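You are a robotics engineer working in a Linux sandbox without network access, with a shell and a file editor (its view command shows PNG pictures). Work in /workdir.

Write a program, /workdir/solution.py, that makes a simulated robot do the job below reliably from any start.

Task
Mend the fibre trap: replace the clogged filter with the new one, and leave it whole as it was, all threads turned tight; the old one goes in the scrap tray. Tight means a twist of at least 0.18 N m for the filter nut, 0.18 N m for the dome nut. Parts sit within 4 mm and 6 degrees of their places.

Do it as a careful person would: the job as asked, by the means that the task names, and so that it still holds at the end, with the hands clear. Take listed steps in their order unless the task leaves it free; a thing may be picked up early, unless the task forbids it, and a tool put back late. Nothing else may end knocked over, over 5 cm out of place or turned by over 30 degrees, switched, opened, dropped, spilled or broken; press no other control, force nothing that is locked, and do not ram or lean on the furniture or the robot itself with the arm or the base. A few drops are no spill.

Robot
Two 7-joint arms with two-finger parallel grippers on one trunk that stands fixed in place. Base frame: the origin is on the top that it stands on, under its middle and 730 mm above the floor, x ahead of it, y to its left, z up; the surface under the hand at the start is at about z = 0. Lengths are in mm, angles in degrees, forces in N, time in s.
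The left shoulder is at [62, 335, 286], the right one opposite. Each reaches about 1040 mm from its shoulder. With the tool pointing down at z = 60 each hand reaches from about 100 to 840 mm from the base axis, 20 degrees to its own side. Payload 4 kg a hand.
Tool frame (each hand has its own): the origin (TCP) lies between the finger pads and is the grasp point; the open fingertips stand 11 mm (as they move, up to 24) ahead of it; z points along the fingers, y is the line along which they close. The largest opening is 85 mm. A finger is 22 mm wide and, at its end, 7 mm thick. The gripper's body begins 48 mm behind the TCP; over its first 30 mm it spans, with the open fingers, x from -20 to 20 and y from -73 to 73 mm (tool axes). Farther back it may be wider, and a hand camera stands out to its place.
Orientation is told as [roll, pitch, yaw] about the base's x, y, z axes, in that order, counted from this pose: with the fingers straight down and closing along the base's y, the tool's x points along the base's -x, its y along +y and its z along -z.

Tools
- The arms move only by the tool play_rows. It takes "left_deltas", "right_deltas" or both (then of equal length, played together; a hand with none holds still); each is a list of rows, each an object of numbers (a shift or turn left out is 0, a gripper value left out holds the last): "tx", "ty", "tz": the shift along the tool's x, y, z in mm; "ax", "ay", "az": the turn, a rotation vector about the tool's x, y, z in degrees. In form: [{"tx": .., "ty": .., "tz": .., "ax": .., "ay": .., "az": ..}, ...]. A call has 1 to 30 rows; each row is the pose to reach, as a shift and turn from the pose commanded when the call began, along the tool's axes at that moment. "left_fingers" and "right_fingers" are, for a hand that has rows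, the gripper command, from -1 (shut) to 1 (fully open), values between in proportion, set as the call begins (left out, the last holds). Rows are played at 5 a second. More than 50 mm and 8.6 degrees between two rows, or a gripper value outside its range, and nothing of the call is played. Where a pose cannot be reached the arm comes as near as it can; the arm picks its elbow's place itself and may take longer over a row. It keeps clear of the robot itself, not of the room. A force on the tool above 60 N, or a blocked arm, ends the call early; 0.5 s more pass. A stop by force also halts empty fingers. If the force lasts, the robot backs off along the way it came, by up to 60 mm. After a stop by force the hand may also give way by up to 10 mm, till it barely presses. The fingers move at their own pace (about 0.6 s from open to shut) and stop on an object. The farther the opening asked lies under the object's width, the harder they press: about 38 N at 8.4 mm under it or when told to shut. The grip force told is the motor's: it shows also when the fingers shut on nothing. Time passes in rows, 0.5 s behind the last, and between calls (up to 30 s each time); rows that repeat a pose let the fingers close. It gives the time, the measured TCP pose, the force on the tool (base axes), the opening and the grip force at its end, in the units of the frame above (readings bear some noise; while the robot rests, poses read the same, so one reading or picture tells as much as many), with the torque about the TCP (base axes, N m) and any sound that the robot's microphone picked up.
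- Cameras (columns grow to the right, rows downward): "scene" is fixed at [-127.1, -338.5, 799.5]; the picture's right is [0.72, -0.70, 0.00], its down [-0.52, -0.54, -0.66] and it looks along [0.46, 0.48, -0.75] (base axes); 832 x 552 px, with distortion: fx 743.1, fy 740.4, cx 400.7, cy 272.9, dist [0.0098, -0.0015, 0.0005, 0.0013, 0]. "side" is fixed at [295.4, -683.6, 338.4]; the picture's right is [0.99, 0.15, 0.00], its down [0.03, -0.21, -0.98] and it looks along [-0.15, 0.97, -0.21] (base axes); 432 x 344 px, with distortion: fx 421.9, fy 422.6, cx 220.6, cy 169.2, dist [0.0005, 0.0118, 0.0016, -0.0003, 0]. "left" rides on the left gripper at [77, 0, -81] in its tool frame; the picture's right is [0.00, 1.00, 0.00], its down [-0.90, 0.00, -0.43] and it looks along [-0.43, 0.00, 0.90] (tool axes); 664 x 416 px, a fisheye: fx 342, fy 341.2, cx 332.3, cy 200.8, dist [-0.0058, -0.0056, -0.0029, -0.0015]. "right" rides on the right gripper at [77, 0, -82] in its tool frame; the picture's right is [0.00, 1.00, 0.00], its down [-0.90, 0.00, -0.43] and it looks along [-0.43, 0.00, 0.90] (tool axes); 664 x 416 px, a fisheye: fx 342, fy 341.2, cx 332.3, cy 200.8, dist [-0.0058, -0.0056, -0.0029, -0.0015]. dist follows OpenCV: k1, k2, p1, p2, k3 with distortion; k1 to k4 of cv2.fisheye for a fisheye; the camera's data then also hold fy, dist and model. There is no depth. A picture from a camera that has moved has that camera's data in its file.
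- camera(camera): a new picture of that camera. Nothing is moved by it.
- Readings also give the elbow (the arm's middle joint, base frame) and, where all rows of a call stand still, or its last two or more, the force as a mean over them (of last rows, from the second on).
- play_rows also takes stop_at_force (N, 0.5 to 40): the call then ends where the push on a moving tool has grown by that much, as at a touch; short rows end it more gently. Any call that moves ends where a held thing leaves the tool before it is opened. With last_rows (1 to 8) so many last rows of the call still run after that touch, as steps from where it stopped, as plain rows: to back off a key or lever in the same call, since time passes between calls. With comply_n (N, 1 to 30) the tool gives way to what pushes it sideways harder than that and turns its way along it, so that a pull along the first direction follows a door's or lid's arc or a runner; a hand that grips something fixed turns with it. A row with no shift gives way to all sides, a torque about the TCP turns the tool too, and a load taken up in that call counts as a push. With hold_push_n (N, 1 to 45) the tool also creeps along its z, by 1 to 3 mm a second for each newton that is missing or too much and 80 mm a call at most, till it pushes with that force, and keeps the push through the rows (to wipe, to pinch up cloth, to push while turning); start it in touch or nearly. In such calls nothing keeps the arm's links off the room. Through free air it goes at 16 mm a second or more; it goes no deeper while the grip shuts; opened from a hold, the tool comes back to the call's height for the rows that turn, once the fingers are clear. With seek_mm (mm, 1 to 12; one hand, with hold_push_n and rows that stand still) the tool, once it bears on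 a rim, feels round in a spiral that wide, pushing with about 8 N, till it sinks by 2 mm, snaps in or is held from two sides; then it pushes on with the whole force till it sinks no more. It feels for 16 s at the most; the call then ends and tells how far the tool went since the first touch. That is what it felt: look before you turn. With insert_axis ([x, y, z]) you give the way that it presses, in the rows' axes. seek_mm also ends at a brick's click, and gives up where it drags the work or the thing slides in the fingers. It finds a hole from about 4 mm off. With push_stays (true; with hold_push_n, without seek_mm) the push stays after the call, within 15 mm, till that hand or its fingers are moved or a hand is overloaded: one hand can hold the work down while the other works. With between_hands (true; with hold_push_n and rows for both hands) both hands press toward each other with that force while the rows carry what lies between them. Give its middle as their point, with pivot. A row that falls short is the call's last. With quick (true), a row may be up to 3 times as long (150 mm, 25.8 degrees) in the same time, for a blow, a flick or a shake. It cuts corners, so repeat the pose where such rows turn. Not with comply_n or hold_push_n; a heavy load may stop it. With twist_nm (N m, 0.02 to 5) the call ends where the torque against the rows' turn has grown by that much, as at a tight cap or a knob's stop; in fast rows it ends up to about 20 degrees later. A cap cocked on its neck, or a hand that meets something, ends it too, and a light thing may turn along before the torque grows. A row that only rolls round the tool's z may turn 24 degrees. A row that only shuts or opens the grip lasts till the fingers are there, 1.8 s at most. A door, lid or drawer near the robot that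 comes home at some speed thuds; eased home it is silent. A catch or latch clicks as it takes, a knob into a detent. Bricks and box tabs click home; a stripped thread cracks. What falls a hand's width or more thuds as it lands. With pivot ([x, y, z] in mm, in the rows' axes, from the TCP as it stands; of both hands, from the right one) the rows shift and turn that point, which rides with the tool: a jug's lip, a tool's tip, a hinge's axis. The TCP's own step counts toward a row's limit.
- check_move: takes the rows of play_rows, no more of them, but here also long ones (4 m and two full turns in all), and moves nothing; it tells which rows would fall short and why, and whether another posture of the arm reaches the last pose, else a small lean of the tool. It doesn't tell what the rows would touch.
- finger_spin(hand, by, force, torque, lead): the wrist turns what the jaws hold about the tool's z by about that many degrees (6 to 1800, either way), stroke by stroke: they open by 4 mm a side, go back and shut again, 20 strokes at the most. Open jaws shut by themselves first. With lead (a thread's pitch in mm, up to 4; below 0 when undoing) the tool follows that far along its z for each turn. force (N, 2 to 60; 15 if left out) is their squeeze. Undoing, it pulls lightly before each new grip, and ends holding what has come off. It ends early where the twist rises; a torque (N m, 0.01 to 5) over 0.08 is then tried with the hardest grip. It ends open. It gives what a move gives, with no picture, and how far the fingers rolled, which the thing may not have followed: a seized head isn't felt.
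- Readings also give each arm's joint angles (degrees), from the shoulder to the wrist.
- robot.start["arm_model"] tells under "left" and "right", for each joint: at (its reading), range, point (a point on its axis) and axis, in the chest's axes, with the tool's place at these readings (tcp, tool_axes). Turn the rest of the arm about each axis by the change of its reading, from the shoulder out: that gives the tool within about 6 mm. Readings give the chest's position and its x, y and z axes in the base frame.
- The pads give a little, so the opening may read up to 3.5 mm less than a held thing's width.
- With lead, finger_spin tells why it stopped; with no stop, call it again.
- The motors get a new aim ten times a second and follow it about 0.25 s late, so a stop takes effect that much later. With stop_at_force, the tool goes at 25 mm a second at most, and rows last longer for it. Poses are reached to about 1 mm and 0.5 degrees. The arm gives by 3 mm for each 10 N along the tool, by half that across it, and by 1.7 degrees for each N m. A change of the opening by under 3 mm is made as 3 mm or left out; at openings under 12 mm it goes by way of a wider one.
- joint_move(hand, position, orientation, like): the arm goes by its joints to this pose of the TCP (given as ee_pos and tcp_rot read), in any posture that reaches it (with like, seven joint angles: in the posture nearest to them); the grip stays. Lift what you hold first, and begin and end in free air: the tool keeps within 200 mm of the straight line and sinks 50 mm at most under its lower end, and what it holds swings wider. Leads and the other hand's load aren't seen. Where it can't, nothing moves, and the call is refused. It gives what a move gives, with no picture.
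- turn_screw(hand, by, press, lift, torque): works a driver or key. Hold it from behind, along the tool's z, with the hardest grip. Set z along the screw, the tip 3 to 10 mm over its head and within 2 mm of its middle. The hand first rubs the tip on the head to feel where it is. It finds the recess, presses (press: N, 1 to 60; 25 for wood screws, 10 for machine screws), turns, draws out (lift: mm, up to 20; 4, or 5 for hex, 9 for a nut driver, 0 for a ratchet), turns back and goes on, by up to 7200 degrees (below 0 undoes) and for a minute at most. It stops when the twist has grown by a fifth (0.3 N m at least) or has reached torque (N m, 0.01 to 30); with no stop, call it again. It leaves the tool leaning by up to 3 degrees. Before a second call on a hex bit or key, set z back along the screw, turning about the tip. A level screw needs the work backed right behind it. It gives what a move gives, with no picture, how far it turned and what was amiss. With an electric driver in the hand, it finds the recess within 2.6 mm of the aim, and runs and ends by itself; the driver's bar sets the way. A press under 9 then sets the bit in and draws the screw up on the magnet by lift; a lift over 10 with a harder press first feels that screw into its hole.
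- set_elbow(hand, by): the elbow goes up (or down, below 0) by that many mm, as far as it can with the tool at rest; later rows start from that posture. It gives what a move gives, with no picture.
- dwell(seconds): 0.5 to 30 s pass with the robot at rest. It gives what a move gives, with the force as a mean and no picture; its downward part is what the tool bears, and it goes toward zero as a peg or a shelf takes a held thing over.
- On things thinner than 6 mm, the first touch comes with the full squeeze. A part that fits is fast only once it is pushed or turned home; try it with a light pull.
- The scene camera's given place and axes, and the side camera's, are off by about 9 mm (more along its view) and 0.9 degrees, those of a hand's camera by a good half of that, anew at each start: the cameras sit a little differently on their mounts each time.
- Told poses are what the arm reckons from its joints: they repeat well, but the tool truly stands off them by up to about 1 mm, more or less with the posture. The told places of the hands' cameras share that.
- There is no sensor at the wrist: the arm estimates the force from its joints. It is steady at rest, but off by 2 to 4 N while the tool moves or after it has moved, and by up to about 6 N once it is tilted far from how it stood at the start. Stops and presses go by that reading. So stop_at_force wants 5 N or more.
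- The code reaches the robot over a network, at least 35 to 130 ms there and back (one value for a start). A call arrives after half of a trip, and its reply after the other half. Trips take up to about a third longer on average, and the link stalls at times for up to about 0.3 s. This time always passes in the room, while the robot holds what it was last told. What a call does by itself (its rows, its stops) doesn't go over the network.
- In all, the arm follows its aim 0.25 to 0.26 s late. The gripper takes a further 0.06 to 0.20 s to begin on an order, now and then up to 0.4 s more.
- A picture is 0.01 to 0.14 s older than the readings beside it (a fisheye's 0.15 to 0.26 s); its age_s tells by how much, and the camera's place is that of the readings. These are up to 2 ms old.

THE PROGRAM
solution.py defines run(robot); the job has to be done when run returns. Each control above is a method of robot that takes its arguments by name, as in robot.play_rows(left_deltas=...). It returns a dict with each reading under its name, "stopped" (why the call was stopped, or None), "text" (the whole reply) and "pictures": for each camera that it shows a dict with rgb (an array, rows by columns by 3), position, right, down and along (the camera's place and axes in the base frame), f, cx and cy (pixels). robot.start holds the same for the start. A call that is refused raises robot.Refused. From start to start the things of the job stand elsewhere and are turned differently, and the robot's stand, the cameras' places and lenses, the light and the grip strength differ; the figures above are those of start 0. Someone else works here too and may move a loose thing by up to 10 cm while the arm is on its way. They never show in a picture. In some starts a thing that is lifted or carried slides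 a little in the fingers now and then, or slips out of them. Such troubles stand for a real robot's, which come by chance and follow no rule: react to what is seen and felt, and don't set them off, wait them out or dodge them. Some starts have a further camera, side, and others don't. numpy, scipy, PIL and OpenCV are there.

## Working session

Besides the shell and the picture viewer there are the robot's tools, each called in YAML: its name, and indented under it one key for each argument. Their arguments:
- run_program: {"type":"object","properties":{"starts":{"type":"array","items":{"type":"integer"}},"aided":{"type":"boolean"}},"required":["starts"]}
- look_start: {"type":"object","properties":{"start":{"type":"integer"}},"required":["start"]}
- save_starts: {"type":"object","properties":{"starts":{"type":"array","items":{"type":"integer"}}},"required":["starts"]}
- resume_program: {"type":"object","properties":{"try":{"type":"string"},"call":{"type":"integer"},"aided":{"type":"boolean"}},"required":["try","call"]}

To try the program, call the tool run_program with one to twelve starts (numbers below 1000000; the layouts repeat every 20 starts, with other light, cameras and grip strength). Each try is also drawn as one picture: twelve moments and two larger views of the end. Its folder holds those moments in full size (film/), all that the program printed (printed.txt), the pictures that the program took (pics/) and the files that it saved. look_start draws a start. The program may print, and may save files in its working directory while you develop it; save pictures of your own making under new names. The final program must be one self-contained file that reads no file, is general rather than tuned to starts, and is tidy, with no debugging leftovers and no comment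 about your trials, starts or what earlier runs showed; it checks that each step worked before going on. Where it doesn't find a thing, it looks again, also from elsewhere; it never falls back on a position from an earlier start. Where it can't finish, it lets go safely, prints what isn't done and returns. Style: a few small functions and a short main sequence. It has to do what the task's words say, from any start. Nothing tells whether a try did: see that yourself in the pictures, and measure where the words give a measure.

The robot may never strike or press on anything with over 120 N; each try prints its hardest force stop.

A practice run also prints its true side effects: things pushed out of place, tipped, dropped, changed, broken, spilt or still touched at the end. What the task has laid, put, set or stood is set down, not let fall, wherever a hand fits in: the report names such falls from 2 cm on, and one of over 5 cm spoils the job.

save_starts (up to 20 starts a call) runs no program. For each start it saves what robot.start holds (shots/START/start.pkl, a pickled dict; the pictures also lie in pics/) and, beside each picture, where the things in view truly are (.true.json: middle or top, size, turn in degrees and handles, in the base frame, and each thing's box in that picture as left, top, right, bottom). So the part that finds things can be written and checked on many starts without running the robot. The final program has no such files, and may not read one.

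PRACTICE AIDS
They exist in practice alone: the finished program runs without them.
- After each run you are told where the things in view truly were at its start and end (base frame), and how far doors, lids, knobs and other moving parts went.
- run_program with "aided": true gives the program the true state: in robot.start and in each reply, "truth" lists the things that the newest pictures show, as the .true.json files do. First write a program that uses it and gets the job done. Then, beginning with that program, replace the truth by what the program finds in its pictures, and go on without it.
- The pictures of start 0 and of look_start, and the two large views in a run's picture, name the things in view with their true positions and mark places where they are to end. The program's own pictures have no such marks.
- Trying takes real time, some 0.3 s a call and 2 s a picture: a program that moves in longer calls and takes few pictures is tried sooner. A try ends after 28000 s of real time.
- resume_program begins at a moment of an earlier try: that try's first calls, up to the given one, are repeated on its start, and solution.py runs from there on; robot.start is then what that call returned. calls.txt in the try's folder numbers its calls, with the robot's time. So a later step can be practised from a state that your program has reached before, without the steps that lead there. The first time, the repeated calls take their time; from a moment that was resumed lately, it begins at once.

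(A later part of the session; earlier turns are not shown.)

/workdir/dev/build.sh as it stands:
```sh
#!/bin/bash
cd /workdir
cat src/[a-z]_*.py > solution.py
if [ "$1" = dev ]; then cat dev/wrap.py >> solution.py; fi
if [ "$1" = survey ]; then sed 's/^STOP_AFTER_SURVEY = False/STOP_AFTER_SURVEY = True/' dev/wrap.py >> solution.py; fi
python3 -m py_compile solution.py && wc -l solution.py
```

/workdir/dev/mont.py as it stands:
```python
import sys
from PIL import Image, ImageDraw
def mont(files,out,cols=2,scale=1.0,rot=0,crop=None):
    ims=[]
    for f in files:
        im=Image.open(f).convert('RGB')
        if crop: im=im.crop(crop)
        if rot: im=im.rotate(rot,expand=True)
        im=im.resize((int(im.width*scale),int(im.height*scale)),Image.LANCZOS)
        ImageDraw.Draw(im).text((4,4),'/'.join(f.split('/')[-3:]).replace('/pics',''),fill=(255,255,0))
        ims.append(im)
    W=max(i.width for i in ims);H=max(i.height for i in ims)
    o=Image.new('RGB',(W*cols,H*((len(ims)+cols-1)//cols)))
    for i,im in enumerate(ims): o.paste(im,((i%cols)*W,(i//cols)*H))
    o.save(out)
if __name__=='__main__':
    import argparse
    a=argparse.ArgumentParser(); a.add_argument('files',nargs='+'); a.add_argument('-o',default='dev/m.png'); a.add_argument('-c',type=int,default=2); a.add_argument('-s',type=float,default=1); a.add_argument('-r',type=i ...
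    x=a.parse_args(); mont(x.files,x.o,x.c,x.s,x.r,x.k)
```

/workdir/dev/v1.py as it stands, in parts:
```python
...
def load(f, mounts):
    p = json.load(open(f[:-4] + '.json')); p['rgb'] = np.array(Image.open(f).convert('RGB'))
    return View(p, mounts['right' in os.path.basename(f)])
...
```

```bash
cd /workdir && dev/build.sh && cut -c1-210 runs/057_start152/log.txt | head -90
```

```text
1159 solution.py
>> recover . @0
#2 camera right
#3 t1113.0 R 2x[0.0, 0.0, 0.0, 0.0] {'gap': 38.0} -> [280.2, -18.4, 134.1] [16.9, 0.0, -89.8] F[1.1, 0.4, -0.3] Tz -0.11 gap 38.0/0.1 j[4, 122, 2]
#4 t1114.7 R 6x[0.0, 23.5, -77.4, -0.0]  -> [279.5, -18.6, 215.7] [-0.1, 0.0, -89.6] F[2.1, 2.0, -1.5] Tz -0.07 gap 38.0/0.0 j[-4, 105, 34]
#6 camera right
   see LID find_lost r 3 [287.97 -20.28  85.  ] yaw 0.0 q 0.74 d [ 0.59 -0.27  0.  ] 
== STEP remove lid @521
>> remove . lid @6
#7 t1116.9 R 1x[-1.4, 7.9, 0.7, 0.0]  -> [287.8, -20.3, 214.2] [-0.1, 0.0, -89.6] F[-0.5, -0.1, 0.7] Tz 0.0 gap 38.0/0.0 j[-4, 105, 35]
#8 t1117.7 R 1x[0.0, 0.0, 0.0, 0.2]  -> [288.2, -20.0, 214.1] [-0.1, 0.0, -90.2] F[0.2, -0.8, 0.4] Tz 0.01 gap 38.0/0.0 j[-4, 105, 34]
>> straddle right lid @8
#9 t1119.0 R 4x[-0.0, -0.8, 0.0, 0.0] {'gap': 38.0} -> [287.0, -19.9, 214.1] [-0.1, 0.0, -90.1] F[0.1, -1.1, 1.1] Tz -0.01 gap 38.0/0.1 j[-4, 105, 34]
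#10 t1123.0 R 17x[0.0, 0.0, 84.1, 0.0] {'stop_at_force': 10.0} -> [287.5, -20.2, 130.4] [-0.1, 0.0, -90.2] F[0.6, -0.1, 1.2] Tz 0.04 gap 38.0/0.0 j[-4, 113, 33]
#12 camera right
   see LID confirm r 8 [288.35 -19.61  85.  ] yaw -0.0 q 0.54 d [0.98 0.41 0.  ] 
#13 t1124.8 R 1x[0.4, 0.5, 0.0, -0.1]  -> [287.7, -19.1, 130.7] [-0.1, 0.0, -90.2] F[1.5, 0.3, 1.4] Tz 0.06 gap 38.0/0.1 j[-4, 112, 33]
#14 t1125.6 R 1x[-0.3, 0.4, 0.0, -0.1]  -> [288.1, -20.1, 130.7] [-0.1, 0.0, -89.7] F[2.1, 0.8, 1.1] Tz 0.02 gap 38.0/0.0 j[-4, 112, 34]
#15 t1126.3 R 1x[0.3, 0.2, 0.0, 0.2]  -> [288.0, -19.8, 130.7] [-0.1, 0.0, -90.2] F[1.0, 0.8, 1.0] Tz 0.01 gap 38.0/0.0 j[-4, 112, 33]
#16 t1127.0 R 1x[0.1, 0.2, 0.0, -0.1]  -> [288.0, -19.8, 130.7] [-0.1, 0.0, -90.1] F[1.1, 0.7, 1.0] Tz 0.01 gap 38.0/0.1 j[-4, 112, 33]
#17 t1127.8 R 1x[0.1, 0.2, 0.0, -0.1]  -> [288.0, -19.9, 130.7] [-0.1, 0.0, -90.1] F[1.0, 0.8, 0.9] Tz 0.03 gap 38.0/0.1 j[-4, 112, 33]
#18 t1128.5 R 1x[0.2, 0.2, 0.0, -0.1]  -> [289.2, -19.1, 130.5] [-0.1, 0.0, -89.6] F[1.1, 0.7, 1.4] Tz 0.02 gap 38.0/0.1 j[-4, 112, 34]
#19 t1129.3 R 1x[-0.3, -0.5, 0.0, 0.2]  -> [288.2, -19.5, 130.6] [0.0, 0.0, -90.1] F[0.9, 1.4, 1.0] Tz 0.02 gap 38.0/0.0 j[-4, 112, 33]
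#20 t1131.0 R 6x[0.0, 0.0, 16.1, 0.0] {'stop_at_force': 10.0} -> [288.7, -19.6, 114.2] [-0.1, 0.0, -90.1] F[1.9, 0.2, -0.5] Tz 0.02 gap 38.0/0.0 j[-4, 113, 33]
#21 t1132.4 R 2x[0.0, 0.0, 0.0, 0.0] {'gap': 0.0} -> [287.6, -19.1, 114.1] [-0.2, 0.0, -90.1] F[1.4, 2.5, 0.3] Tz 0.02 gap 22.1/37.8 j[-4, 113, 33]
>> free_lid right @21
#22 t1134.3 R 7x[0.0, 0.0, -20.0, 0.0] {'stop_at_force': 15} -> [287.9, -19.6, 134.2] [-0.2, 0.0, -90.1] F[-0.4, 0.9, -2.8] Tz -0.06 gap 22.1/37.4 j[-5, 112, 33]
#24 camera right
   see HEM sleeve_stays r 4 [287.52 -20.4   16.  ] yaw -90.1 q 0.85 d [ 0.14 -0.38 -0.  ] 
#25 t1137.2 R 6x[0.0, 0.0, -16.8, 0.0] {'stop_at_force': 15} -> [288.3, -19.2, 151.5] [-0.1, 0.0, -90.1] F[1.9, -0.3, -2.0] Tz -0.05 gap 22.1/37.5 j[-5, 111, 33]
#27 camera right
   see HEM sleeve_stays r 4 [287.44 -20.3   16.  ] yaw -90.1 q 0.89 d [ 0.06 -0.28  0.  ] 
>> lift right lid @27
#28 t1139.0 R 1x[0.0, 0.0, 0.3, 0.0] {'stop_at_force': 15} -> [288.3, -19.1, 151.4] [-0.1, 0.0, -90.1] F[2.0, -0.2, -2.0] Tz -0.04 gap 22.1/37.9 j[-5, 111, 33]
#30 camera right
   load lid hang [ 0.21  1.05 29.1 ] skew 0.00 share 0.57 gap 22.1 
>> set_down . right @30
#32 t1141.3 R 2x[0.0, 0.0, -64.2, 0.0]  -> [287.8, -19.3, 215.2] [-0.1, 0.0, -90.1] F[2.1, 2.3, -2.6] Tz 0.06 gap 22.1/37.4 j[-6, 105, 34]
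#33 t1143.4 R 8x[0.0, 0.0, 0.0, 60.0]  -> [288.0, -19.5, 215.0] [0.1, 0.0, -149.8] F[1.2, 0.1, -1.3] Tz -0.06 gap 22.1/37.7 j[6, 105, -21]
#34 t1145.1 R 5x[-69.7, -154.9, 0.2, 0.0]  -> [150.0, 79.7, 214.8] [0.0, -0.1, -149.7] F[4.8, 0.6, 0.6] Tz -0.01 gap 22.1/37.8 j[0, 99, -47]
#35 t1145.9 R 1x[0.1, -0.3, -0.2, 0.0]  -> [149.9, 79.7, 214.6] [0.1, 0.0, -149.7] F[4.8, 0.6, 0.5] Tz -0.01 gap 22.1/37.7 j[0, 99, -47]
<< go_to_best . lid [[right [150.  80.   0.] 210 0.00]] = [right [150.  80.   0.] 210] cpu 0.0
#37 camera right
   see TRAY watch r 8 [221.18 198.74   0.  ] yaw -29.3 q 0.28 d [-1.09  0.7   0.  ] 
   see TRAY locate r 115 [221.18 198.74   0.  ] yaw -29.3 q 0.28 d [-1.09  0.7   0.  ] 
   see TRAY locate r 115 [205.74 213.29   0.  ] yaw -29.7 q 0.18 d [-16.53  15.25  -0.  ] 
<< locate . scrap tray [.] 115 0.65 = False cpu 0.3
   see DOME_NUT watch r 8 [ 98.06 139.89  -0.  ] yaw -0.0 q 0.82 d [-1.94 -0.11 -0.  ] 
   see DOME watch r 8 [ 109.87 -141.87   -0.  ] yaw 60.3 q 0.47 d [-0.13 -0.87 -0.  ] 
<< watch . right = False cpu 0.3
#39 camera right
   load lid hang [ 0.47  0.66 29.1 ] skew 0.00 share 0.58 gap 22.1 
#40 t1149.2 R 1x[-0.2, -0.6, 0.0, 0.2]  -> [150.2, 80.7, 214.7] [0.1, 0.0, -150.2] F[3.9, 1.0, 0.3] Tz 0.0 gap 22.1/37.7 j[0, 99, -47]
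#41 t1149.9 R 1x[-0.6, -0.1, 0.0, -0.1]  -> [149.2, 81.0, 214.6] [0.1, 0.0, -150.2] F[3.5, 0.7, 0.0] Tz 0.0 gap 22.1/38.1 j[0, 99, -47]
#42 t1150.6 R 1x[-0.2, 0.3, 0.0, -0.1]  -> [149.1, 79.9, 215.4] [0.1, 0.0, -150.2] F[3.2, 2.3, -0.9] Tz -0.01 gap 22.1/38.1 j[0, 99, -47]
#43 t1151.4 R 1x[0.2, -0.2, 0.0, -0.1]  -> [149.2, 80.0, 215.3] [0.1, 0.0, -149.7] F[2.6, 1.9, -1.4] Tz -0.06 gap 22.1/37.6 j[0, 99, -47]
#44 t1155.9 R 20x[0.0, 0.0, 97.8, 0.0] {'stop_at_force': 10.0} -> [149.3, 80.3, 116.4] [0.1, -0.1, -149.7] F[3.3, 1.3, 0.0] Tz -0.07 gap 22.1/37.9 j[1, 107, -46]
#45 t1159.3 R 14x[-0.3, -0.0, 67.6, 0.0] {'stop_at_force': 10.0} -> [149.2, 80.1, 49.6] [0.1, -0.1, -149.7] F[2.6, 0.4, -1.9] Tz 0.1 gap 22.1/37.9 j[1, 110, -46]
#46 t1163.1 R 16x[0.0, 0.0, 23.5, 0.0] {'stop_at_force': 7} -> [149.1, 80.5, 30.2] [0.1, -0.1, -149.7] F[1.6, -0.3, -0.5] Tz -0.01 gap 22.1/37.9 j[0, 111, -46]
      | stopped in row 16 (right hand): the force on the tool changed by as much as was asked; the commanded pose now lies on the row's line, as far along as the tool got
#47 t1164.2 R 2x[0.0, 0.0, 0.0, 0.0] {'gap': 38.0} -> [149.1, 80.5, 30.1] [0.1, -0.1, -149.7] F[1.7, -0.2, -0.9] Tz -0.02 gap 38.3/0.0 j[0, 111, -46]
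#48 t1165.2 R 2x[-0.0, 0.0, -18.9, 0.0]  -> [149.2, 80.2, 49.1] [-0.3, 0.3, -149.7] F[3.1, 0.7, -2.5] Tz -0.08 gap 38.3/0.1 j[1, 111, -46]
#50 camera right
   see LID confirm r 8 [149.16  79.85  -0.  ] yaw -0.0 q 0.67 d [-0.66 -0.25 -0.  ] 
== STEP remove sleeve @565
>> remove . sleeve @50
#51 t1168.2 R 5x[0.0, 0.0, -165.9, 0.0]  -> [148.7, 79.2, 215.3] [-0.3, 0.3, -149.7] F[0.3, 1.1, -1.8] Tz 0.0 gap 38.3/0.0 j[0, 99, -47]
#52 t1169.7 R 5x[69.4, 155.3, 0.3, 0.0]  -> [287.3, -20.1, 214.9] [-0.4, 0.2, -149.7] F[1.7, 2.3, -0.8] Tz -0.03 gap 38.3/0.1 j[4, 106, -21]
#53 t1171.8 R 8x[0.0, 0.0, 0.0, -59.7]  -> [286.6, -19.8, 214.3] [-0.1, 0.2, -89.9] F[2.5, 0.2, -0.4] Tz 0.01 gap 38.3/0.2 j[-4, 105, 35]
#54 t1172.6 R 1x[0.1, 0.1, -0.1, 0.0]  -> [286.6, -20.0, 214.3] [-0.1, 0.2, -90.0] F[2.6, 0.1, -0.4] Tz -0.01 gap 38.3/0.0 j[-4, 105, 35]
>> straddle right sleeve @54
#55 t1174.3 R 4x[-0.1, 0.8, 0.0, 0.0] {'gap': 71.0} -> [288.1, -19.8, 214.5] [-0.1, 0.2, -90.0] F[0.8, 0.8, 0.6] Tz 0.01 gap 71.3/0.1 j[-4, 105, 35]
#56 t1178.9 R 20x[0.0, 0.0, 97.5, 0.0] {'stop_at_force': 10.0} -> [288.6, -19.1, 117.0] [-0.1, 0.2, -90.0] F[3.5, 1.2, 1.2] Tz 0.02 gap 71.3/0.1 j[-4, 113, 33]
#58 camera right
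   see SLEEVE confirm r 8 [287.5 -19.4  16. ] yaw 0.0 q 0.74 d [0.13 0.62 0.  ] 
#59 t1180.7 R 1x[-0.3, -0.6, 0.0, 0.0]  -> [287.2, -20.0, 117.0] [-0.1, 0.2, -90.0] F[1.8, -0.3, -0.3] Tz 0.02 gap 71.3/0.1 j[-4, 114, 33]
#60 t1181.5 R 1x[0.3, 0.2, 0.0, 0.0]  -> [287.4, -19.9, 117.1] [-0.1, 0.2, -90.0] F[1.4, -0.8, -0.2] Tz 0.01 gap 71.3/0.2 j[-4, 114, 33]
#61 t1182.2 R 1x[0.2, 0.1, 0.0, 0.0]  -> [287.6, -19.2, 116.9] [-0.1, 0.2, -90.0] F[1.9, -0.8, -0.8] Tz 0.03 gap 71.3/0.1 j[-4, 114, 33]
#62 t1185.7 R 15x[0.0, 0.0, 44.9, 0.0] {'stop_at_force': 10.0} -> [287.9, -18.9, 72.0] [-0.1, 0.2, -90.0] F[2.8, 0.4, 1.2] Tz -0.01 gap 71.3/0.1 j[-4, 116, 32]
#63 t1186.5 R 1x[-0.4, -0.2, 0.0, 0.0]  -> [287.8, -18.9, 72.3] [-0.1, 0.2, -90.0] F[2.8, 0.4, 1.2] Tz -0.01 gap 71.3/0.0 j[-4, 116, 32]
#64 t1187.2 R 1x[-0.4, -0.2, 0.0, 0.0]  -> [287.6, -20.1, 72.4] [-0.1, 0.2, -90.0] F[2.0, 0.4, 1.5] Tz -0.03 gap 71.3/0.0 j[-4, 116, 32]
#65 t1188.0 R 1x[0.4, -0.0, 0.0, 0.0]  -> [287.5, -20.1, 72.4] [-0.1, 0.2, -90.0] F[2.0, 0.5, 1.6] Tz -0.03 gap 71.3/0.0 j[-4, 116, 32]
#66 t1188.7 R 1x[0.4, 0.0, 0.0, 0.0]  -> [287.7, -18.9, 72.4] [-0.1, 0.2, -90.0] F[2.7, -0.7, 0.5] Tz -0.05 gap 71.3/0.0 j[-4, 116, 32]
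#67 t1189.4 R 1x[-0.4, -0.1, 0.0, 0.0]  -> [287.8, -19.0, 72.3] [-0.1, 0.2, -90.0] F[2.8, -0.6, 0.5] Tz -0.06 gap 71.3/0.0 j[-4, 116, 32]
#68 t1190.2 R 1x[-0.3, -0.2, 0.0, 0.0]  -> [287.4, -19.9, 72.2] [-0.1, 0.2, -90.0] F[2.9, -0.5, 1.0] Tz -0.04 gap 71.3/0.0 j[-4, 116, 32]
#69 t1190.9 R 1x[0.2, 0.1, 0.0, 0.0]  -> [287.3, -19.9, 72.3] [-0.1, 0.2, -90.0] F[2.9, -0.4, 1.0] Tz -0.04 gap 71.3/0.1 j[-4, 116, 32]
#70 t1191.7 R 1x[0.3, 0.1, 0.0, 0.0]  -> [287.7, -18.9, 72.2] [-0.1, 0.2, -90.0] F[2.3, -0.8, 0.0] Tz -0.03 gap 71.3/0.2 j[-4, 116, 32]
#71 t1192.8 R 2x[0.0, 0.0, 0.0, 0.0] {'gap': 55.6} -> [287.7, -18.9, 72.2] [-0.1, 0.2, -90.0] F[2.2, -0.7, -0.1] Tz -0.03 gap 57.1/5.5 j[-4, 116, 32]
>> lift right sleeve @71
#72 t1197.3 R 20x[0.0, 0.0, -20.0, 0.0] {'stop_at_force': 15} -> [287.6, -18.9, 91.9] [-0.1, 0.2, -90.0] F[1.9, -1.2, 0.0] Tz -0.06 gap 57.1/5.5 j[-4, 115, 33]
#73 t1201.9 R 20x[0.0, 0.0, -20.0, 0.0] {'stop_at_force': 15} -> [287.4, -19.2, 112.7] [-0.1, 0.2, -90.0] F[1.9, -1.5, -1.5] Tz 0.03 gap 57.1/5.5 j[-5, 114, 33]
```

```bash
cd /workdir && cut -c1-200 runs/057_start152/log.txt | sed -n '90,125p'; cp solution.py dev/final_v6.py; rm -rf dev/src_v6; cp -r src dev/src_v6
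```

```text
#73 t1201.9 R 20x[0.0, 0.0, -20.0, 0.0] {'stop_at_force': 15} -> [287.4, -19.2, 112.7] [-0.1, 0.2, -90.0] F[1.9, -1.5, -1.5] Tz 0.03 gap 57.1/5.5 j[-5, 114, 33]
#74 t1206.4 R 20x[0.0, 0.0, -20.0, 0.0] {'stop_at_force': 15} -> [287.5, -19.3, 132.3] [-0.1, 0.2, -90.0] F[1.9, -1.4, -1.8] Tz -0.03 gap 57.1/6.2 j[-5, 112, 33]
#75 t1210.2 R 16x[0.0, 0.0, -16.0, 0.0] {'stop_at_force': 15} -> [287.6, -19.6, 148.1] [-0.1, 0.2, -90.0] F[1.4, 1.5, -1.4] Tz -0.06 gap 57.1/5.7 j[-5, 111, 33]
#77 camera right
   load sleeve hang [-1.64  1.13 56.33] skew 0.00 share 0.59 gap 57.1 
>> set_down . right @77
#79 t1212.8 R 2x[0.0, 0.0, -67.0, 0.0]  -> [286.9, -19.6, 215.4] [-0.1, 0.2, -90.0] F[1.1, 2.3, -2.0] Tz 0.06 gap 57.1/5.4 j[-6, 105, 34]
#80 t1214.1 R 4x[0.0, 0.0, 0.0, 29.9]  -> [286.9, -19.8, 215.0] [-0.2, 0.1, -120.2] F[2.7, 0.1, 0.7] Tz 0.08 gap 57.1/5.7 j[0, 105, 6]
#81 t1216.3 R 8x[-166.6, 192.2, 0.4, 0.0]  -> [369.6, -261.4, 213.7] [-0.3, 0.2, -120.0] F[0.9, 0.2, -1.3] Tz 0.13 gap 56.1/1.7 j[12, 117, 50]
      | stopped in row 8 (right hand): the held thing left the tool; the commanded pose is now the measured one
!! go_to_best it slipped out of the fingers @81
!! set_down it slipped out of the fingers @81
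!! remove it slipped out of the fingers @81
>> recover . @81
#82 t1217.0 R 1x[0.0, 0.0, 0.0, 0.0] {'stop_at_force': 15} -> [369.6, -261.4, 213.7] [-0.2, 0.1, -120.0] F[0.8, 0.3, -1.6] Tz 0.1 gap 56.1/2.2 j[12, 117, 50]
#84 camera right
>> set_down . right @84
#86 t1219.3 R 1x[1.4, -0.4, -1.3, 0.0]  -> [370.0, -260.0, 215.0] [-0.2, 0.1, -120.0] F[1.3, 0.5, -2.5] Tz 0.08 gap 56.1/2.1 j[12, 116, 50]
<< go_to_best . sleeve [[right [ 370. -260.    0.] 240 0]] = [right [ 370. -260.    0.] 240] cpu 0.0
#88 camera right
   see NEW_FILTER watch r 8 [ 414.29 -201.05   -0.  ] yaw -0.0 q 0.94 d [ 2.35 -1.26 -0.  ] 
   see DOME_NUT watch r 8 [ 220.07 -221.16   -0.  ] yaw -0.0 q 0.81 d [ 1.07 -0.16 -0.  ] 
   see DOME watch r 8 [ 110.33 -140.98   -0.  ] yaw 59.8 q 0.67 d [ 0.33  0.02 -0.  ] 
   see FILTER_NUT watch r 8 [ 301.27 -231.16    0.  ] yaw 0.0 q 0.83 d [ 0.27 -0.16  0.  ] 
<< watch . right = False cpu 0.1
#90 camera right
   load sleeve hang [-1.54  1.02 57.29] skew 0.00 share 0.55 gap 56.1 
#91 t1222.4 R 1x[0.9, -0.5, 0.0, 0.0]  -> [370.1, -259.1, 215.1] [-0.2, 0.1, -120.0] F[1.7, -0.4, -1.7] Tz 0.08 gap 56.1/1.8 j[12, 116, 50]
#92 t1223.2 R 1x[0.4, -0.3, 0.0, 0.0]  -> [370.1, -259.2, 215.0] [-0.2, 0.1, -120.0] F[1.7, -0.3, -1.7] Tz 0.08 gap 56.1/1.8 j[12, 116, 50]
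#93 t1223.9 R 1x[0.4, -0.3, 0.0, 0.0]  -> [369.5, -257.9, 215.0] [-0.2, 0.1, -120.0] F[2.3, 0.9, -1.5] Tz 0.12 gap 56.1/1.9 j[12, 116, 49]
#94 t1224.6 R 1x[-0.1, 0.4, 0.0, 0.0]  -> [370.6, -258.3, 215.0] [-0.2, 0.2, -120.0] F[3.2, 1.2, -1.4] Tz 0.11 gap 56.1/1.9 j[12, 116, 50]
#95 t1225.4 R 1x[-0.3, -0.3, 0.0, 0.0]  -> [369.3, -258.0, 214.8] [-0.2, 0.1, -120.0] F[3.5, 0.2, -0.2] Tz 0.11 gap 56.1/1.6 j[12, 116, 50]
#96 t1226.1 R 1x[0.0, 0.5, 0.0, 0.0]  -> [370.2, -259.4, 214.9] [-0.2, 0.2, -120.0] F[3.0, 0.4, -0.2] Tz 0.12 gap 56.1/1.7 j[12, 116, 50]
#97 t1226.8 R 1x[0.4, -0.4, 0.0, 0.0]  -> [370.5, -258.3, 214.9] [-0.2, 0.1, -120.0] F[2.1, -0.5, -0.2] Tz 0.11 gap 56.1/2.2 j[12, 116, 50]
#98 t1227.6 R 1x[-0.2, -0.2, 0.0, 0.0]  -> [369.5, -257.8, 214.7] [-0.2, 0.1, -120.0] F[1.8, 0.5, -0.1] Tz 0.11 gap 56.1/2.3 j[11, 116, 50]
#99 t1232.1 R 20x[0.0, 0.0, 98.1, 0.0] {'stop_at_force': 10.0} -> [369.5, -258.4, 116.1] [-0.2, 0.1, -120.0] F[3.5, -0.8, 0.6] Tz 0.04 gap 56.1/2.5 j[10, 126, 53]
```

run_program:
  starts: [200,201,202,204,205,206,207,209,210,212,213,214]

```text
start 200: the program ran to its end; ended at 2542 s after 1222 calls; force stops 0; side effects: none; picture: runs/058_start200/film.png
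truly, at the start (base frame, mm): new filter middle [295.0, -162.0, 34.0], turned 53.0 degrees; foam sleeve middle [237.0, 30.0, 51.0], turned -90.0 degrees; filter lid middle [237.0, 30.0, 92.0], turned -90.0 degrees; trap dome middle [237.0, 30.0, 106.0], turned -90.0 degrees; filter nut middle [237.0, 30.0, 105.0], turned -90.0 degrees; dome nut middle [237.0, 118.0, 63.0], turned -90.0 degrees; dome nut middle [237.0, -58.0, 63.0], turned -90.0 degrees; scrap tray top [336.0, 334.0, 4.0], turned -105.0 degrees; fibre trap leaflet middle [483.0, -1.0, 133.0], turned -90.0 degrees; scrap tray middle [336.0, 334.0, 15.0], turned -105.0 degrees
truly, at the end (base frame, mm): new filter middle [237.0, 31.0, 48.0], turned -8.0 degrees; foam sleeve middle [237.0, 30.0, 51.0], turned -91.0 degrees; filter lid middle [237.0, 31.0, 91.0], turned -92.0 degrees; trap dome middle [237.0, 30.0, 106.0], turned -90.0 degrees; filter nut middle [237.0, 30.0, 105.0], turned -107.0 degrees; dome nut middle [237.0, 118.0, 63.0], turned -30.0 degrees; dome nut middle [237.0, -58.0, 63.0], turned -43.0 degrees; clogged filter middle [352.0, 339.0, 38.0], turned -1.0 degrees
The trap is mended.

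start 201: the program ran to its end; ended at 2546 s after 1194 calls; force stops 0; side effects: none; picture: runs/058_start201/film.png
truly, at the start (base frame, mm): new filter middle [223.0, -208.0, 34.0], turned -86.0 degrees; foam sleeve middle [237.0, -20.0, 51.0], turned -90.0 degrees; filter lid middle [237.0, -20.0, 92.0], turned -90.0 degrees; trap dome middle [237.0, -20.0, 106.0], turned -90.0 degrees; filter nut middle [237.0, -20.0, 105.0], turned -90.0 degrees; dome nut middle [237.0, 68.0, 63.0], turned -90.0 degrees; dome nut middle [237.0, -108.0, 63.0], turned -90.0 degrees; scrap tray top [364.0, 250.0, 4.0], turned -75.0 degrees; fibre trap leaflet middle [484.0, -125.0, 133.0], turned -96.0 degrees; scrap tray middle [364.0, 250.0, 15.0], turned -75.0 degrees; clamp bar middle [247.0, -377.0, 21.0], turned 0.0 degrees; clamp bar middle [247.0, -425.0, 21.0], turned 0.0 degrees; heating strip middle [247.0, -470.0, 19.0], turned 0.0 degrees; strip holder middle [247.0, -443.0, 9.0], turned -90.0 degrees; insulating bar middle [247.0, -512.0, 25.0], turned 0.0 degrees
truly, at the end (base frame, mm): new filter middle [237.0, -21.0, 48.0], turned -101.0 degrees; foam sleeve middle [237.0, -21.0, 51.0], turned -91.0 degrees; filter lid middle [237.0, -19.0, 91.0], turned -106.0 degrees; trap dome middle [237.0, -20.0, 106.0], turned -90.0 degrees; filter nut middle [237.0, -20.0, 105.0], turned -114.0 degrees; dome nut middle [237.0, 68.0, 63.0], turned -40.0 degrees; dome nut middle [237.0, -108.0, 63.0], turned -42.0 degrees; clogged filter middle [371.0, 250.0, 38.0], turned -31.0 degrees; scrap tray top [364.0, 250.0, 4.0], turned -75.0 degrees
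The trap is mended.

start 202: the program ran to its end; ended at 2656 s after 1299 calls; force stops 0; side effects: none; picture: runs/058_start202/film.png
truly, at the start (base frame, mm): new filter middle [111.0, -106.0, 34.0], turned -25.0 degrees; foam sleeve middle [237.0, 30.0, 51.0], turned -90.0 degrees; filter lid middle [237.0, 30.0, 92.0], turned -90.0 degrees; trap dome middle [237.0, 30.0, 106.0], turned -90.0 degrees; filter nut middle [237.0, 30.0, 105.0], turned -90.0 degrees; dome nut middle [237.0, 118.0, 63.0], turned -90.0 degrees; dome nut middle [237.0, -58.0, 63.0], turned -90.0 degrees; scrap tray top [240.0, 245.0, 4.0], turned -125.0 degrees; fibre trap leaflet middle [528.0, 110.0, 133.0], turned -90.0 degrees; scrap tray middle [240.0, 245.0, 15.0], turned -125.0 degrees; clamp bar middle [247.0, -327.0, 21.0], turned 0.0 degrees
truly, at the end (base frame, mm): new filter middle [237.0, 30.0, 48.0], turned -70.0 degrees; foam sleeve middle [236.0, 31.0, 51.0], turned -90.0 degrees; filter lid middle [237.0, 31.0, 91.0], turned -90.0 degrees; trap dome middle [237.0, 31.0, 106.0], turned -90.0 degrees; filter nut middle [237.0, 30.0, 105.0], turned 102.0 degrees; dome nut middle [237.0, 118.0, 63.0], turned -52.0 degrees; dome nut middle [237.0, -58.0, 63.0], turned -67.0 degrees; clogged filter middle [242.0, 244.0, 38.0], turned -108.0 degrees; scrap tray top [240.0, 245.0, 4.0], turned -125.0 degrees
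The trap is mended.

start 204: the program ran to its end; ended at 2575 s after 1219 calls; force stops 0; side effects: none; picture: runs/058_start204/film.png
truly, at the start (base frame, mm): new filter middle [97.0, -179.0, 34.0], turned -102.0 degrees; foam sleeve middle [237.0, -20.0, 51.0], turned -90.0 degrees; filter lid middle [237.0, -20.0, 92.0], turned -90.0 degrees; trap dome middle [237.0, -20.0, 106.0], turned -90.0 degrees; filter nut middle [237.0, -20.0, 105.0], turned -90.0 degrees; dome nut middle [237.0, 68.0, 63.0], turned -90.0 degrees; dome nut middle [237.0, -108.0, 63.0], turned -90.0 degrees; scrap tray top [265.0, 233.0, 4.0], turned -92.0 degrees; fibre trap leaflet middle [481.0, -76.0, 133.0], turned -98.0 degrees; scrap tray middle [265.0, 233.0, 15.0], turned -92.0 degrees; clamp bar middle [247.0, -377.0, 21.0], turned 0.0 degrees; clamp bar middle [247.0, -425.0, 21.0], turned 0.0 degrees
truly, at the end (base frame, mm): new filter middle [237.0, -21.0, 48.0], turned 123.0 degrees; foam sleeve middle [237.0, -20.0, 51.0], turned -91.0 degrees; filter lid middle [237.0, -19.0, 91.0], turned -90.0 degrees; trap dome middle [237.0, -21.0, 106.0], turned -90.0 degrees; filter nut middle [237.0, -20.0, 105.0], turned 139.0 degrees; dome nut middle [237.0, 68.0, 63.0], turned -38.0 degrees; dome nut middle [237.0, -108.0, 63.0], turned -86.0 degrees; clogged filter middle [264.0, 232.0, 38.0], turned -117.0 degrees; scrap tray top [265.0, 233.0, 4.0], turned -92.0 degrees
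The trap is mended.

start 205: the program ran to its end; ended at 2564 s after 1224 calls; force stops 0; side effects: none; picture: runs/058_start205/film.png
truly, at the start (base frame, mm): new filter middle [198.0, -135.0, 34.0], turned -175.0 degrees; foam sleeve middle [237.0, 30.0, 51.0], turned -90.0 degrees; filter lid middle [237.0, 30.0, 92.0], turned -90.0 degrees; trap dome middle [237.0, 30.0, 106.0], turned -90.0 degrees; filter nut middle [237.0, 30.0, 105.0], turned -90.0 degrees; dome nut middle [237.0, 118.0, 63.0], turned -90.0 degrees; dome nut middle [237.0, -58.0, 63.0], turned -90.0 degrees; scrap tray top [343.0, 339.0, 4.0], turned -86.0 degrees; fibre trap leaflet middle [479.0, 2.0, 133.0], turned -88.0 degrees; scrap tray middle [343.0, 339.0, 15.0], turned -86.0 degrees; clamp bar middle [247.0, -327.0, 21.0], turned 0.0 degrees; clamp bar middle [247.0, -375.0, 21.0], turned 0.0 degrees
truly, at the end (base frame, mm): new filter middle [237.0, 30.0, 48.0], turned 80.0 degrees; foam sleeve middle [237.0, 30.0, 51.0], turned -92.0 degrees; filter lid middle [237.0, 30.0, 91.0], turned -92.0 degrees; trap dome middle [237.0, 29.0, 106.0], turned -90.0 degrees; filter nut middle [237.0, 30.0, 105.0], turned -110.0 degrees; dome nut middle [237.0, 118.0, 63.0], turned -47.0 degrees; dome nut middle [237.0, -58.0, 63.0], turned 115.0 degrees; clogged filter middle [357.0, 342.0, 38.0], turned 1.0 degrees; scrap tray top [343.0, 339.0, 4.0], turned -86.0 degrees
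The trap is mended.

start 206: the program ran to its end; ended at 2668 s after 1334 calls; force stops 0; side effects: none; picture: runs/058_start206/film.png
truly, at the start (base frame, mm): new filter middle [62.0, -156.0, 34.0], turned -102.0 degrees; foam sleeve middle [237.0, -70.0, 51.0], turned -90.0 degrees; filter lid middle [237.0, -70.0, 92.0], turned -90.0 degrees; trap dome middle [237.0, -70.0, 106.0], turned -90.0 degrees; filter nut middle [237.0, -70.0, 105.0], turned -90.0 degrees; dome nut middle [237.0, 18.0, 63.0], turned -90.0 degrees; dome nut middle [237.0, -158.0, 63.0], turned -90.0 degrees; scrap tray top [322.0, 246.0, 4.0], turned -67.0 degrees; fibre trap leaflet middle [510.0, -72.0, 133.0], turned -89.0 degrees; clamp bar middle [247.0, -427.0, 21.0], turned 0.0 degrees; clamp bar middle [247.0, -475.0, 21.0], turned 0.0 degrees; scrap tray middle [322.0, 246.0, 15.0], turned -67.0 degrees; strip holder middle [247.0, -493.0, 9.0], turned -90.0 degrees; heating strip middle [247.0, -520.0, 19.0], turned 0.0 degrees
truly, at the end (base frame, mm): new filter middle [237.0, -70.0, 48.0], turned -158.0 degrees; foam sleeve middle [237.0, -71.0, 51.0], turned -91.0 degrees; filter lid middle [237.0, -70.0, 91.0], turned -88.0 degrees; trap dome middle [238.0, -70.0, 106.0], turned -90.0 degrees; filter nut middle [237.0, -70.0, 105.0], turned 129.0 degrees; dome nut middle [237.0, 18.0, 63.0], turned -48.0 degrees; dome nut middle [237.0, -158.0, 63.0], turned -26.0 degrees; clogged filter middle [320.0, 241.0, 38.0], turned -122.0 degrees; scrap tray top [322.0, 246.0, 4.0], turned -67.0 degrees
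refit: the lid is not where it should be
The trap is mended.

start 207: the program ran to its end; ended at 2501 s after 1233 calls; force stops 0; side effects: none; picture: runs/058_start207/film.png
truly, at the start (base frame, mm): new filter middle [223.0, -278.0, 34.0], turned -16.0 degrees; foam sleeve middle [237.0, -20.0, 51.0], turned -90.0 degrees; filter lid middle [237.0, -20.0, 92.0], turned -90.0 degrees; trap dome middle [237.0, -20.0, 106.0], turned -90.0 degrees; filter nut middle [237.0, -20.0, 105.0], turned -90.0 degrees; dome nut middle [237.0, 68.0, 63.0], turned -90.0 degrees; dome nut middle [237.0, -108.0, 63.0], turned -90.0 degrees; scrap tray top [374.0, 275.0, 4.0], turned -125.0 degrees; fibre trap leaflet middle [494.0, -84.0, 133.0], turned -99.0 degrees; scrap tray middle [374.0, 275.0, 15.0], turned -125.0 degrees; clamp bar middle [247.0, -377.0, 21.0], turned 0.0 degrees; clamp bar middle [247.0, -425.0, 21.0], turned 0.0 degrees; strip holder middle [247.0, -443.0, 9.0], turned -90.0 degrees; heating strip middle [247.0, -470.0, 19.0], turned 0.0 degrees
truly, at the end (base frame, mm): new filter middle [237.0, -21.0, 48.0], turned -166.0 degrees; foam sleeve middle [237.0, -21.0, 51.0], turned -91.0 degrees; filter lid middle [236.0, -20.0, 91.0], turned -24.0 degrees; trap dome middle [237.0, -21.0, 106.0], turned -90.0 degrees; filter nut middle [237.0, -20.0, 105.0], turned -124.0 degrees; dome nut middle [237.0, 68.0, 63.0], turned -19.0 degrees; dome nut middle [237.0, -108.0, 63.0], turned -93.0 degrees; clogged filter middle [379.0, 276.0, 38.0], turned -13.0 degrees; scrap tray top [374.0, 275.0, 4.0], turned -125.0 degrees
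The trap is mended.

start 209: the program ran to its end; ended at 1531 s after 728 calls; force stops 0; side effects: none; picture: runs/058_start209/film.png
truly, at the start (base frame, mm): new filter middle [164.0, -124.0, 34.0], turned -65.0 degrees; foam sleeve middle [237.0, 30.0, 51.0], turned -90.0 degrees; filter lid middle [237.0, 30.0, 92.0], turned -90.0 degrees; trap dome middle [237.0, 30.0, 106.0], turned -90.0 degrees; filter nut middle [237.0, 30.0, 105.0], turned -90.0 degrees; dome nut middle [237.0, 118.0, 63.0], turned -90.0 degrees; dome nut middle [237.0, -58.0, 63.0], turned -90.0 degrees; scrap tray top [184.0, 235.0, 4.0], turned -91.0 degrees; fibre trap leaflet middle [477.0, 71.0, 133.0], turned -78.0 degrees; scrap tray middle [184.0, 235.0, 15.0], turned -91.0 degrees; clamp bar middle [247.0, -327.0, 21.0], turned 0.0 degrees; clamp bar middle [247.0, -375.0, 21.0], turned 0.0 degrees
truly, at the end (base frame, mm): new filter middle [180.0, -132.0, 34.0], turned -68.0 degrees; foam sleeve middle [237.0, 30.0, 51.0], turned -90.0 degrees; filter lid middle [237.0, 30.0, 92.0], turned -90.0 degrees; trap dome middle [201.0, -145.0, 56.0], turned 158.0 degrees; filter nut middle [237.0, 30.0, 105.0], turned -90.0 degrees; dome nut middle [309.0, -118.0, 7.0], turned -144.0 degrees; dome nut middle [89.0, -160.0, 7.0], turned 113.0 degrees; scrap tray top [181.0, 236.0, 4.0], turned -90.0 degrees
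remove: something is in the way
remove: something is in the way
remove: something is in the way
remove: something is in the way
remove: something is in the way
remove: something is in the way
remove: something is in the way
remove: something is in the way
recover: something is in the way
recover: something is in the way
recover: something is in the way
recover: something is in the way
recover: something is in the way
recover: something is in the way
recover: something is in the way
recover: something is in the way
Not done: remove the dome, remove the filter nut, remove the lid, remove the sleeve, scrap the clogged filter, refit the new filter, refit the sleeve, refit the lid, refit the filter nut, refit the dome, refit the right dome nut, refit the left dome nut

start 210: the program ran to its end; ended at 2623 s after 1269 calls; force stops 0; side effects: none; picture: runs/058_start210/film.png
truly, at the start (base frame, mm): new filter middle [260.0, -243.0, 34.0], turned 106.0 degrees; foam sleeve middle [237.0, -70.0, 51.0], turned -90.0 degrees; filter lid middle [237.0, -70.0, 92.0], turned -90.0 degrees; trap dome middle [237.0, -70.0, 106.0], turned -90.0 degrees; filter nut middle [237.0, -70.0, 105.0], turned -90.0 degrees; dome nut middle [237.0, 18.0, 63.0], turned -90.0 degrees; dome nut middle [237.0, -158.0, 63.0], turned -90.0 degrees; scrap tray top [412.0, 206.0, 4.0], turned -117.0 degrees; fibre trap leaflet middle [456.0, -146.0, 133.0], turned -99.0 degrees; clamp bar middle [247.0, -427.0, 21.0], turned 0.0 degrees; scrap tray middle [412.0, 206.0, 15.0], turned -117.0 degrees; clamp bar middle [247.0, -475.0, 21.0], turned 0.0 degrees; strip holder middle [247.0, -493.0, 9.0], turned -90.0 degrees; heating strip middle [247.0, -520.0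, 19.0], turned 0.0 degrees
truly, at the end (base frame, mm): new filter middle [237.0, -71.0, 48.0], turned 106.0 degrees; foam sleeve middle [237.0, -71.0, 51.0], turned -92.0 degrees; filter lid middle [237.0, -70.0, 91.0], turned -91.0 degrees; trap dome middle [237.0, -69.0, 106.0], turned -90.0 degrees; filter nut middle [237.0, -70.0, 105.0], turned -131.0 degrees; dome nut middle [237.0, 18.0, 63.0], turned -38.0 degrees; dome nut middle [237.0, -158.0, 63.0], turned -39.0 degrees; clogged filter middle [414.0, 209.0, 38.0], turned -14.0 degrees; scrap tray top [412.0, 206.0, 4.0], turned -117.0 degrees
refit: it slipped out of the fingers
The trap is mended.

start 212: the program ran to its end; ended at 2575 s after 1262 calls; force stops 0; side effects: none; picture: runs/058_start212/film.png
truly, at the start (base frame, mm): new filter middle [414.0, -200.0, 34.0], turned 4.0 degrees; foam sleeve middle [287.0, -20.0, 51.0], turned -90.0 degrees; filter lid middle [287.0, -20.0, 92.0], turned -90.0 degrees; trap dome middle [287.0, -20.0, 106.0], turned -90.0 degrees; filter nut middle [287.0, -20.0, 105.0], turned -90.0 degrees; dome nut middle [287.0, 68.0, 63.0], turned -90.0 degrees; dome nut middle [287.0, -108.0, 63.0], turned -90.0 degrees; scrap tray top [221.0, 202.0, 4.0], turned -29.0 degrees; fibre trap leaflet middle [506.0, 74.0, 133.0], turned -77.0 degrees; scrap tray middle [221.0, 202.0, 15.0], turned -29.0 degrees; clamp bar middle [297.0, -377.0, 21.0], turned 0.0 degrees; clamp bar middle [297.0, -425.0, 21.0], turned 0.0 degrees; strip holder middle [297.0, -443.0, 9.0], turned -90.0 degrees; heating strip middle [297.0, -470.0, 19.0], turned 0.0 degrees
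truly, at the end (base frame, mm): new filter middle [286.0, -19.0, 48.0], turned 95.0 degrees; foam sleeve middle [286.0, -19.0, 51.0], turned -75.0 degrees; filter lid middle [287.0, -20.0, 91.0], turned -90.0 degrees; trap dome middle [287.0, -21.0, 106.0], turned -90.0 degrees; filter nut middle [287.0, -20.0, 105.0], turned -159.0 degrees; dome nut middle [287.0, 68.0, 63.0], turned -30.0 degrees; dome nut middle [287.0, -108.0, 63.0], turned -41.0 degrees; clogged filter middle [221.0, 204.0, 38.0], turned -123.0 degrees; scrap tray top [221.0, 202.0, 4.0], turned -29.0 degrees
remove: it slipped out of the fingers
The trap is mended.

start 213: the program ran to its end; ended at 2799 s after 1447 calls; force stops 0; side effects: none; picture: runs/058_start213/film.png
truly, at the start (base frame, mm): new filter middle [92.0, 63.0, 34.0], turned 32.0 degrees; foam sleeve middle [237.0, 30.0, 51.0], turned -90.0 degrees; filter lid middle [237.0, 30.0, 92.0], turned -90.0 degrees; trap dome middle [237.0, 30.0, 106.0], turned -90.0 degrees; filter nut middle [237.0, 30.0, 105.0], turned -90.0 degrees; dome nut middle [237.0, 118.0, 63.0], turned -90.0 degrees; dome nut middle [237.0, -58.0, 63.0], turned -90.0 degrees; scrap tray top [251.0, 265.0, 4.0], turned 50.0 degrees; fibre trap leaflet middle [490.0, -46.0, 133.0], turned -81.0 degrees; scrap tray middle [251.0, 265.0, 15.0], turned 50.0 degrees; clamp bar middle [247.0, -327.0, 21.0], turned 0.0 degrees
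truly, at the end (base frame, mm): new filter middle [238.0, 30.0, 48.0], turned 76.0 degrees; foam sleeve middle [237.0, 29.0, 51.0], turned -75.0 degrees; filter lid middle [238.0, 30.0, 91.0], turned -89.0 degrees; trap dome middle [237.0, 30.0, 106.0], turned -90.0 degrees; filter nut middle [237.0, 30.0, 105.0], turned -168.0 degrees; dome nut middle [237.0, 118.0, 63.0], turned -47.0 degrees; dome nut middle [237.0, -58.0, 63.0], turned -26.0 degrees; clogged filter middle [251.0, 261.0, 38.0], turned -120.0 degrees
remove: it slipped out of the fingers
refit: it has slid in the fingers
refit: it has slid in the fingers
The trap is mended.

start 214: the program ran to its end; ended at 2868 s after 1663 calls; force stops 0; side effects: none; picture: runs/058_start214/film.png
truly, at the start (base frame, mm): new filter middle [162.0, -261.0, 34.0], turned -92.0 degrees; foam sleeve middle [237.0, 30.0, 51.0], turned -90.0 degrees; filter lid middle [237.0, 30.0, 92.0], turned -90.0 degrees; trap dome middle [237.0, 30.0, 106.0], turned -90.0 degrees; filter nut middle [237.0, 30.0, 105.0], turned -90.0 degrees; dome nut middle [237.0, 118.0, 63.0], turned -90.0 degrees; dome nut middle [237.0, -58.0, 63.0], turned -90.0 degrees; scrap tray top [324.0, 294.0, 4.0], turned -69.0 degrees; fibre trap leaflet middle [493.0, -34.0, 133.0], turned -91.0 degrees; scrap tray middle [324.0, 294.0, 15.0], turned -69.0 degrees; clamp bar middle [247.0, -327.0, 21.0], turned 0.0 degrees
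truly, at the end (base frame, mm): new filter middle [162.0, -261.0, 34.0], turned -92.0 degrees; foam sleeve middle [233.0, 31.0, 60.0], turned -98.0 degrees; filter lid middle [237.0, 30.0, 101.0], turned -130.0 degrees; trap dome middle [261.0, -190.0, 56.0], turned -30.0 degrees; filter nut middle [129.0, -110.0, 7.0], turned -96.0 degrees; dome nut middle [290.0, 190.0, 7.0], turned -23.0 degrees; dome nut middle [99.0, -150.0, 7.0], turned 44.0 degrees; scrap tray top [324.0, 294.0, 4.0], turned -69.0 degrees
remove: the sleeve clings to the lid
remove: the lid does not go on
remove: the lid does not go on
remove: the lid does not go on
remove: the lid does not go on
remove: the lid does not go on
remove: the lid does not go on
remove: the lid does not go on
recover: the lid does not go on
recover: the lid does not go on
recover: the lid does not go on
recover: the lid does not go on
recover: the lid does not go on
recover: the lid does not go on
recover: the lid does not go on
recover: the lid does not go on
Not done: remove the lid, remove the sleeve, scrap the clogged filter, refit the new filter, refit the sleeve, refit the lid, refit the filter nut, refit the dome, refit the right dome nut, refit the left dome nut
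```

```bash
cd /workdir; python3 dev/mont.py $(ls runs/058_start209/pics/*.png | sort -V | sed -n 29,48p) -o dev/m.png -c 4 -s 0.56; python3 dev/mont.py $(ls runs/058_start214/pics/*.png | sort -V | sed -n 39,58p) -o dev/m1.png -c 4 -s 0.56; python3 - <<'E'
import json,glob,numpy as np
for r,a,b in (('058_start209',24,48),('058_start214',34,54)):
  for f in [f for f in sorted(glob.glob(f'runs/{r}/pics/*.json'),key=lambda f:int(f.split('/')[-1].split('_')[0])) if '/000_' not in f][a:b]:
    d=json.load(open(f))
    R,D,A=(np.array(d[k]) for k in ('right','down','along')); x=-0.9*D-0.43*A; z=-0.43*D+0.9*A
    print(r[-3:],f.split('/')[-1], 'tcp',np.round(np.array(d['position'])-77*x/np.linalg.norm(x)+81.5*z/np.linalg.norm(z),1), 'yaw %.0f'%np.degrees(np.arctan2(-x[1],-x[0])))
E
```

```text
209 371_left.json tcp [  89.1 -159.3   49.8] yaw -150
209 379_left.json tcp [236.4  30.1 192.6] yaw 180
209 385_left.json tcp [236.4  30.  187.9] yaw 180
209 392_left.json tcp [ 390.  -200.   247.8] yaw 120
209 394_left.json tcp [ 389.8 -200.   247.8] yaw 120
209 400_left.json tcp [ 387.3 -202.2  121.2] yaw 120
209 405_left.json tcp [ 387.7 -201.4  232.6] yaw 120
209 414_left.json tcp [ 160.2 -199.9  247.7] yaw -150
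209 416_left.json tcp [ 160.2 -199.9  247.7] yaw -150
209 420_left.json tcp [ 161.3 -199.9  174.9] yaw -150
209 423_left.json tcp [ 160.8 -199.   233.1] yaw -150
209 433_left.json tcp [100.1 -99.7 247.6] yaw 165
209 435_left.json tcp [100.1 -99.7 247.6] yaw 165
209 444_left.json tcp [  98.6 -100.7  139.5] yaw 165
209 448_left.json tcp [  99.1 -100.6  232.5] yaw 165
209 459_left.json tcp [ 360.4 -119.7  248.5] yaw -15
209 461_left.json tcp [ 360.4 -119.7  248.5] yaw -15
209 474_left.json tcp [ 361.3 -120.3  123.1] yaw -15
209 478_left.json tcp [ 361.4 -120.6  232.6] yaw -15
209 489_left.json tcp [ 290.4 -239.7  247.9] yaw -120
209 493_left.json tcp [ 290.4 -239.7  247.8] yaw -120
209 495_left.json tcp [ 290.4 -239.6  247.8] yaw -120
209 504_left.json tcp [ 289.5 -241.7  122.9] yaw -120
209 508_left.json tcp [ 290.1 -242.3  232.5] yaw -120
214 531_right.json tcp [235.   30.3 129.8] yaw -90
214 546_right.json tcp [235.7  30.8 134.1] yaw -90
214 550_right.json tcp [235.3  31.1 134.7] yaw -90
214 555_right.json tcp [235.4  31.1 134.6] yaw -90
214 559_right.json tcp [235.8  30.9 133.8] yaw -90
214 563_right.json tcp [235.4  31.4 133.6] yaw -90
214 567_right.json tcp [235.3  30.7 134.8] yaw -90
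214 571_right.json tcp [235.6  30.7 151.8] yaw -90
214 573_right.json tcp [235.6  30.7 151.9] yaw -90
214 575_right.json tcp [235.7  30.7 151.9] yaw -90
214 580_right.json tcp [236.1  31.7 147.6] yaw -90
214 594_right.json tcp [236.5  30.2 147.7] yaw -90
214 603_right.json tcp [234.7  29.7 147. ] yaw -91
214 617_right.json tcp [237.3  30.7 147.2] yaw -91
214 626_right.json tcp [236.8  29.9 147.3] yaw -92
214 635_right.json tcp [236.8  31.3 147.6] yaw -92
214 642_right.json tcp [236.5  31.9 123.3] yaw -92
214 644_right.json tcp [236.5  31.9 123.3] yaw -92
214 655_right.json tcp [234.7  37.5 147.8] yaw -92
214 669_right.json tcp [236.8  31.1 147.5] yaw -91
```

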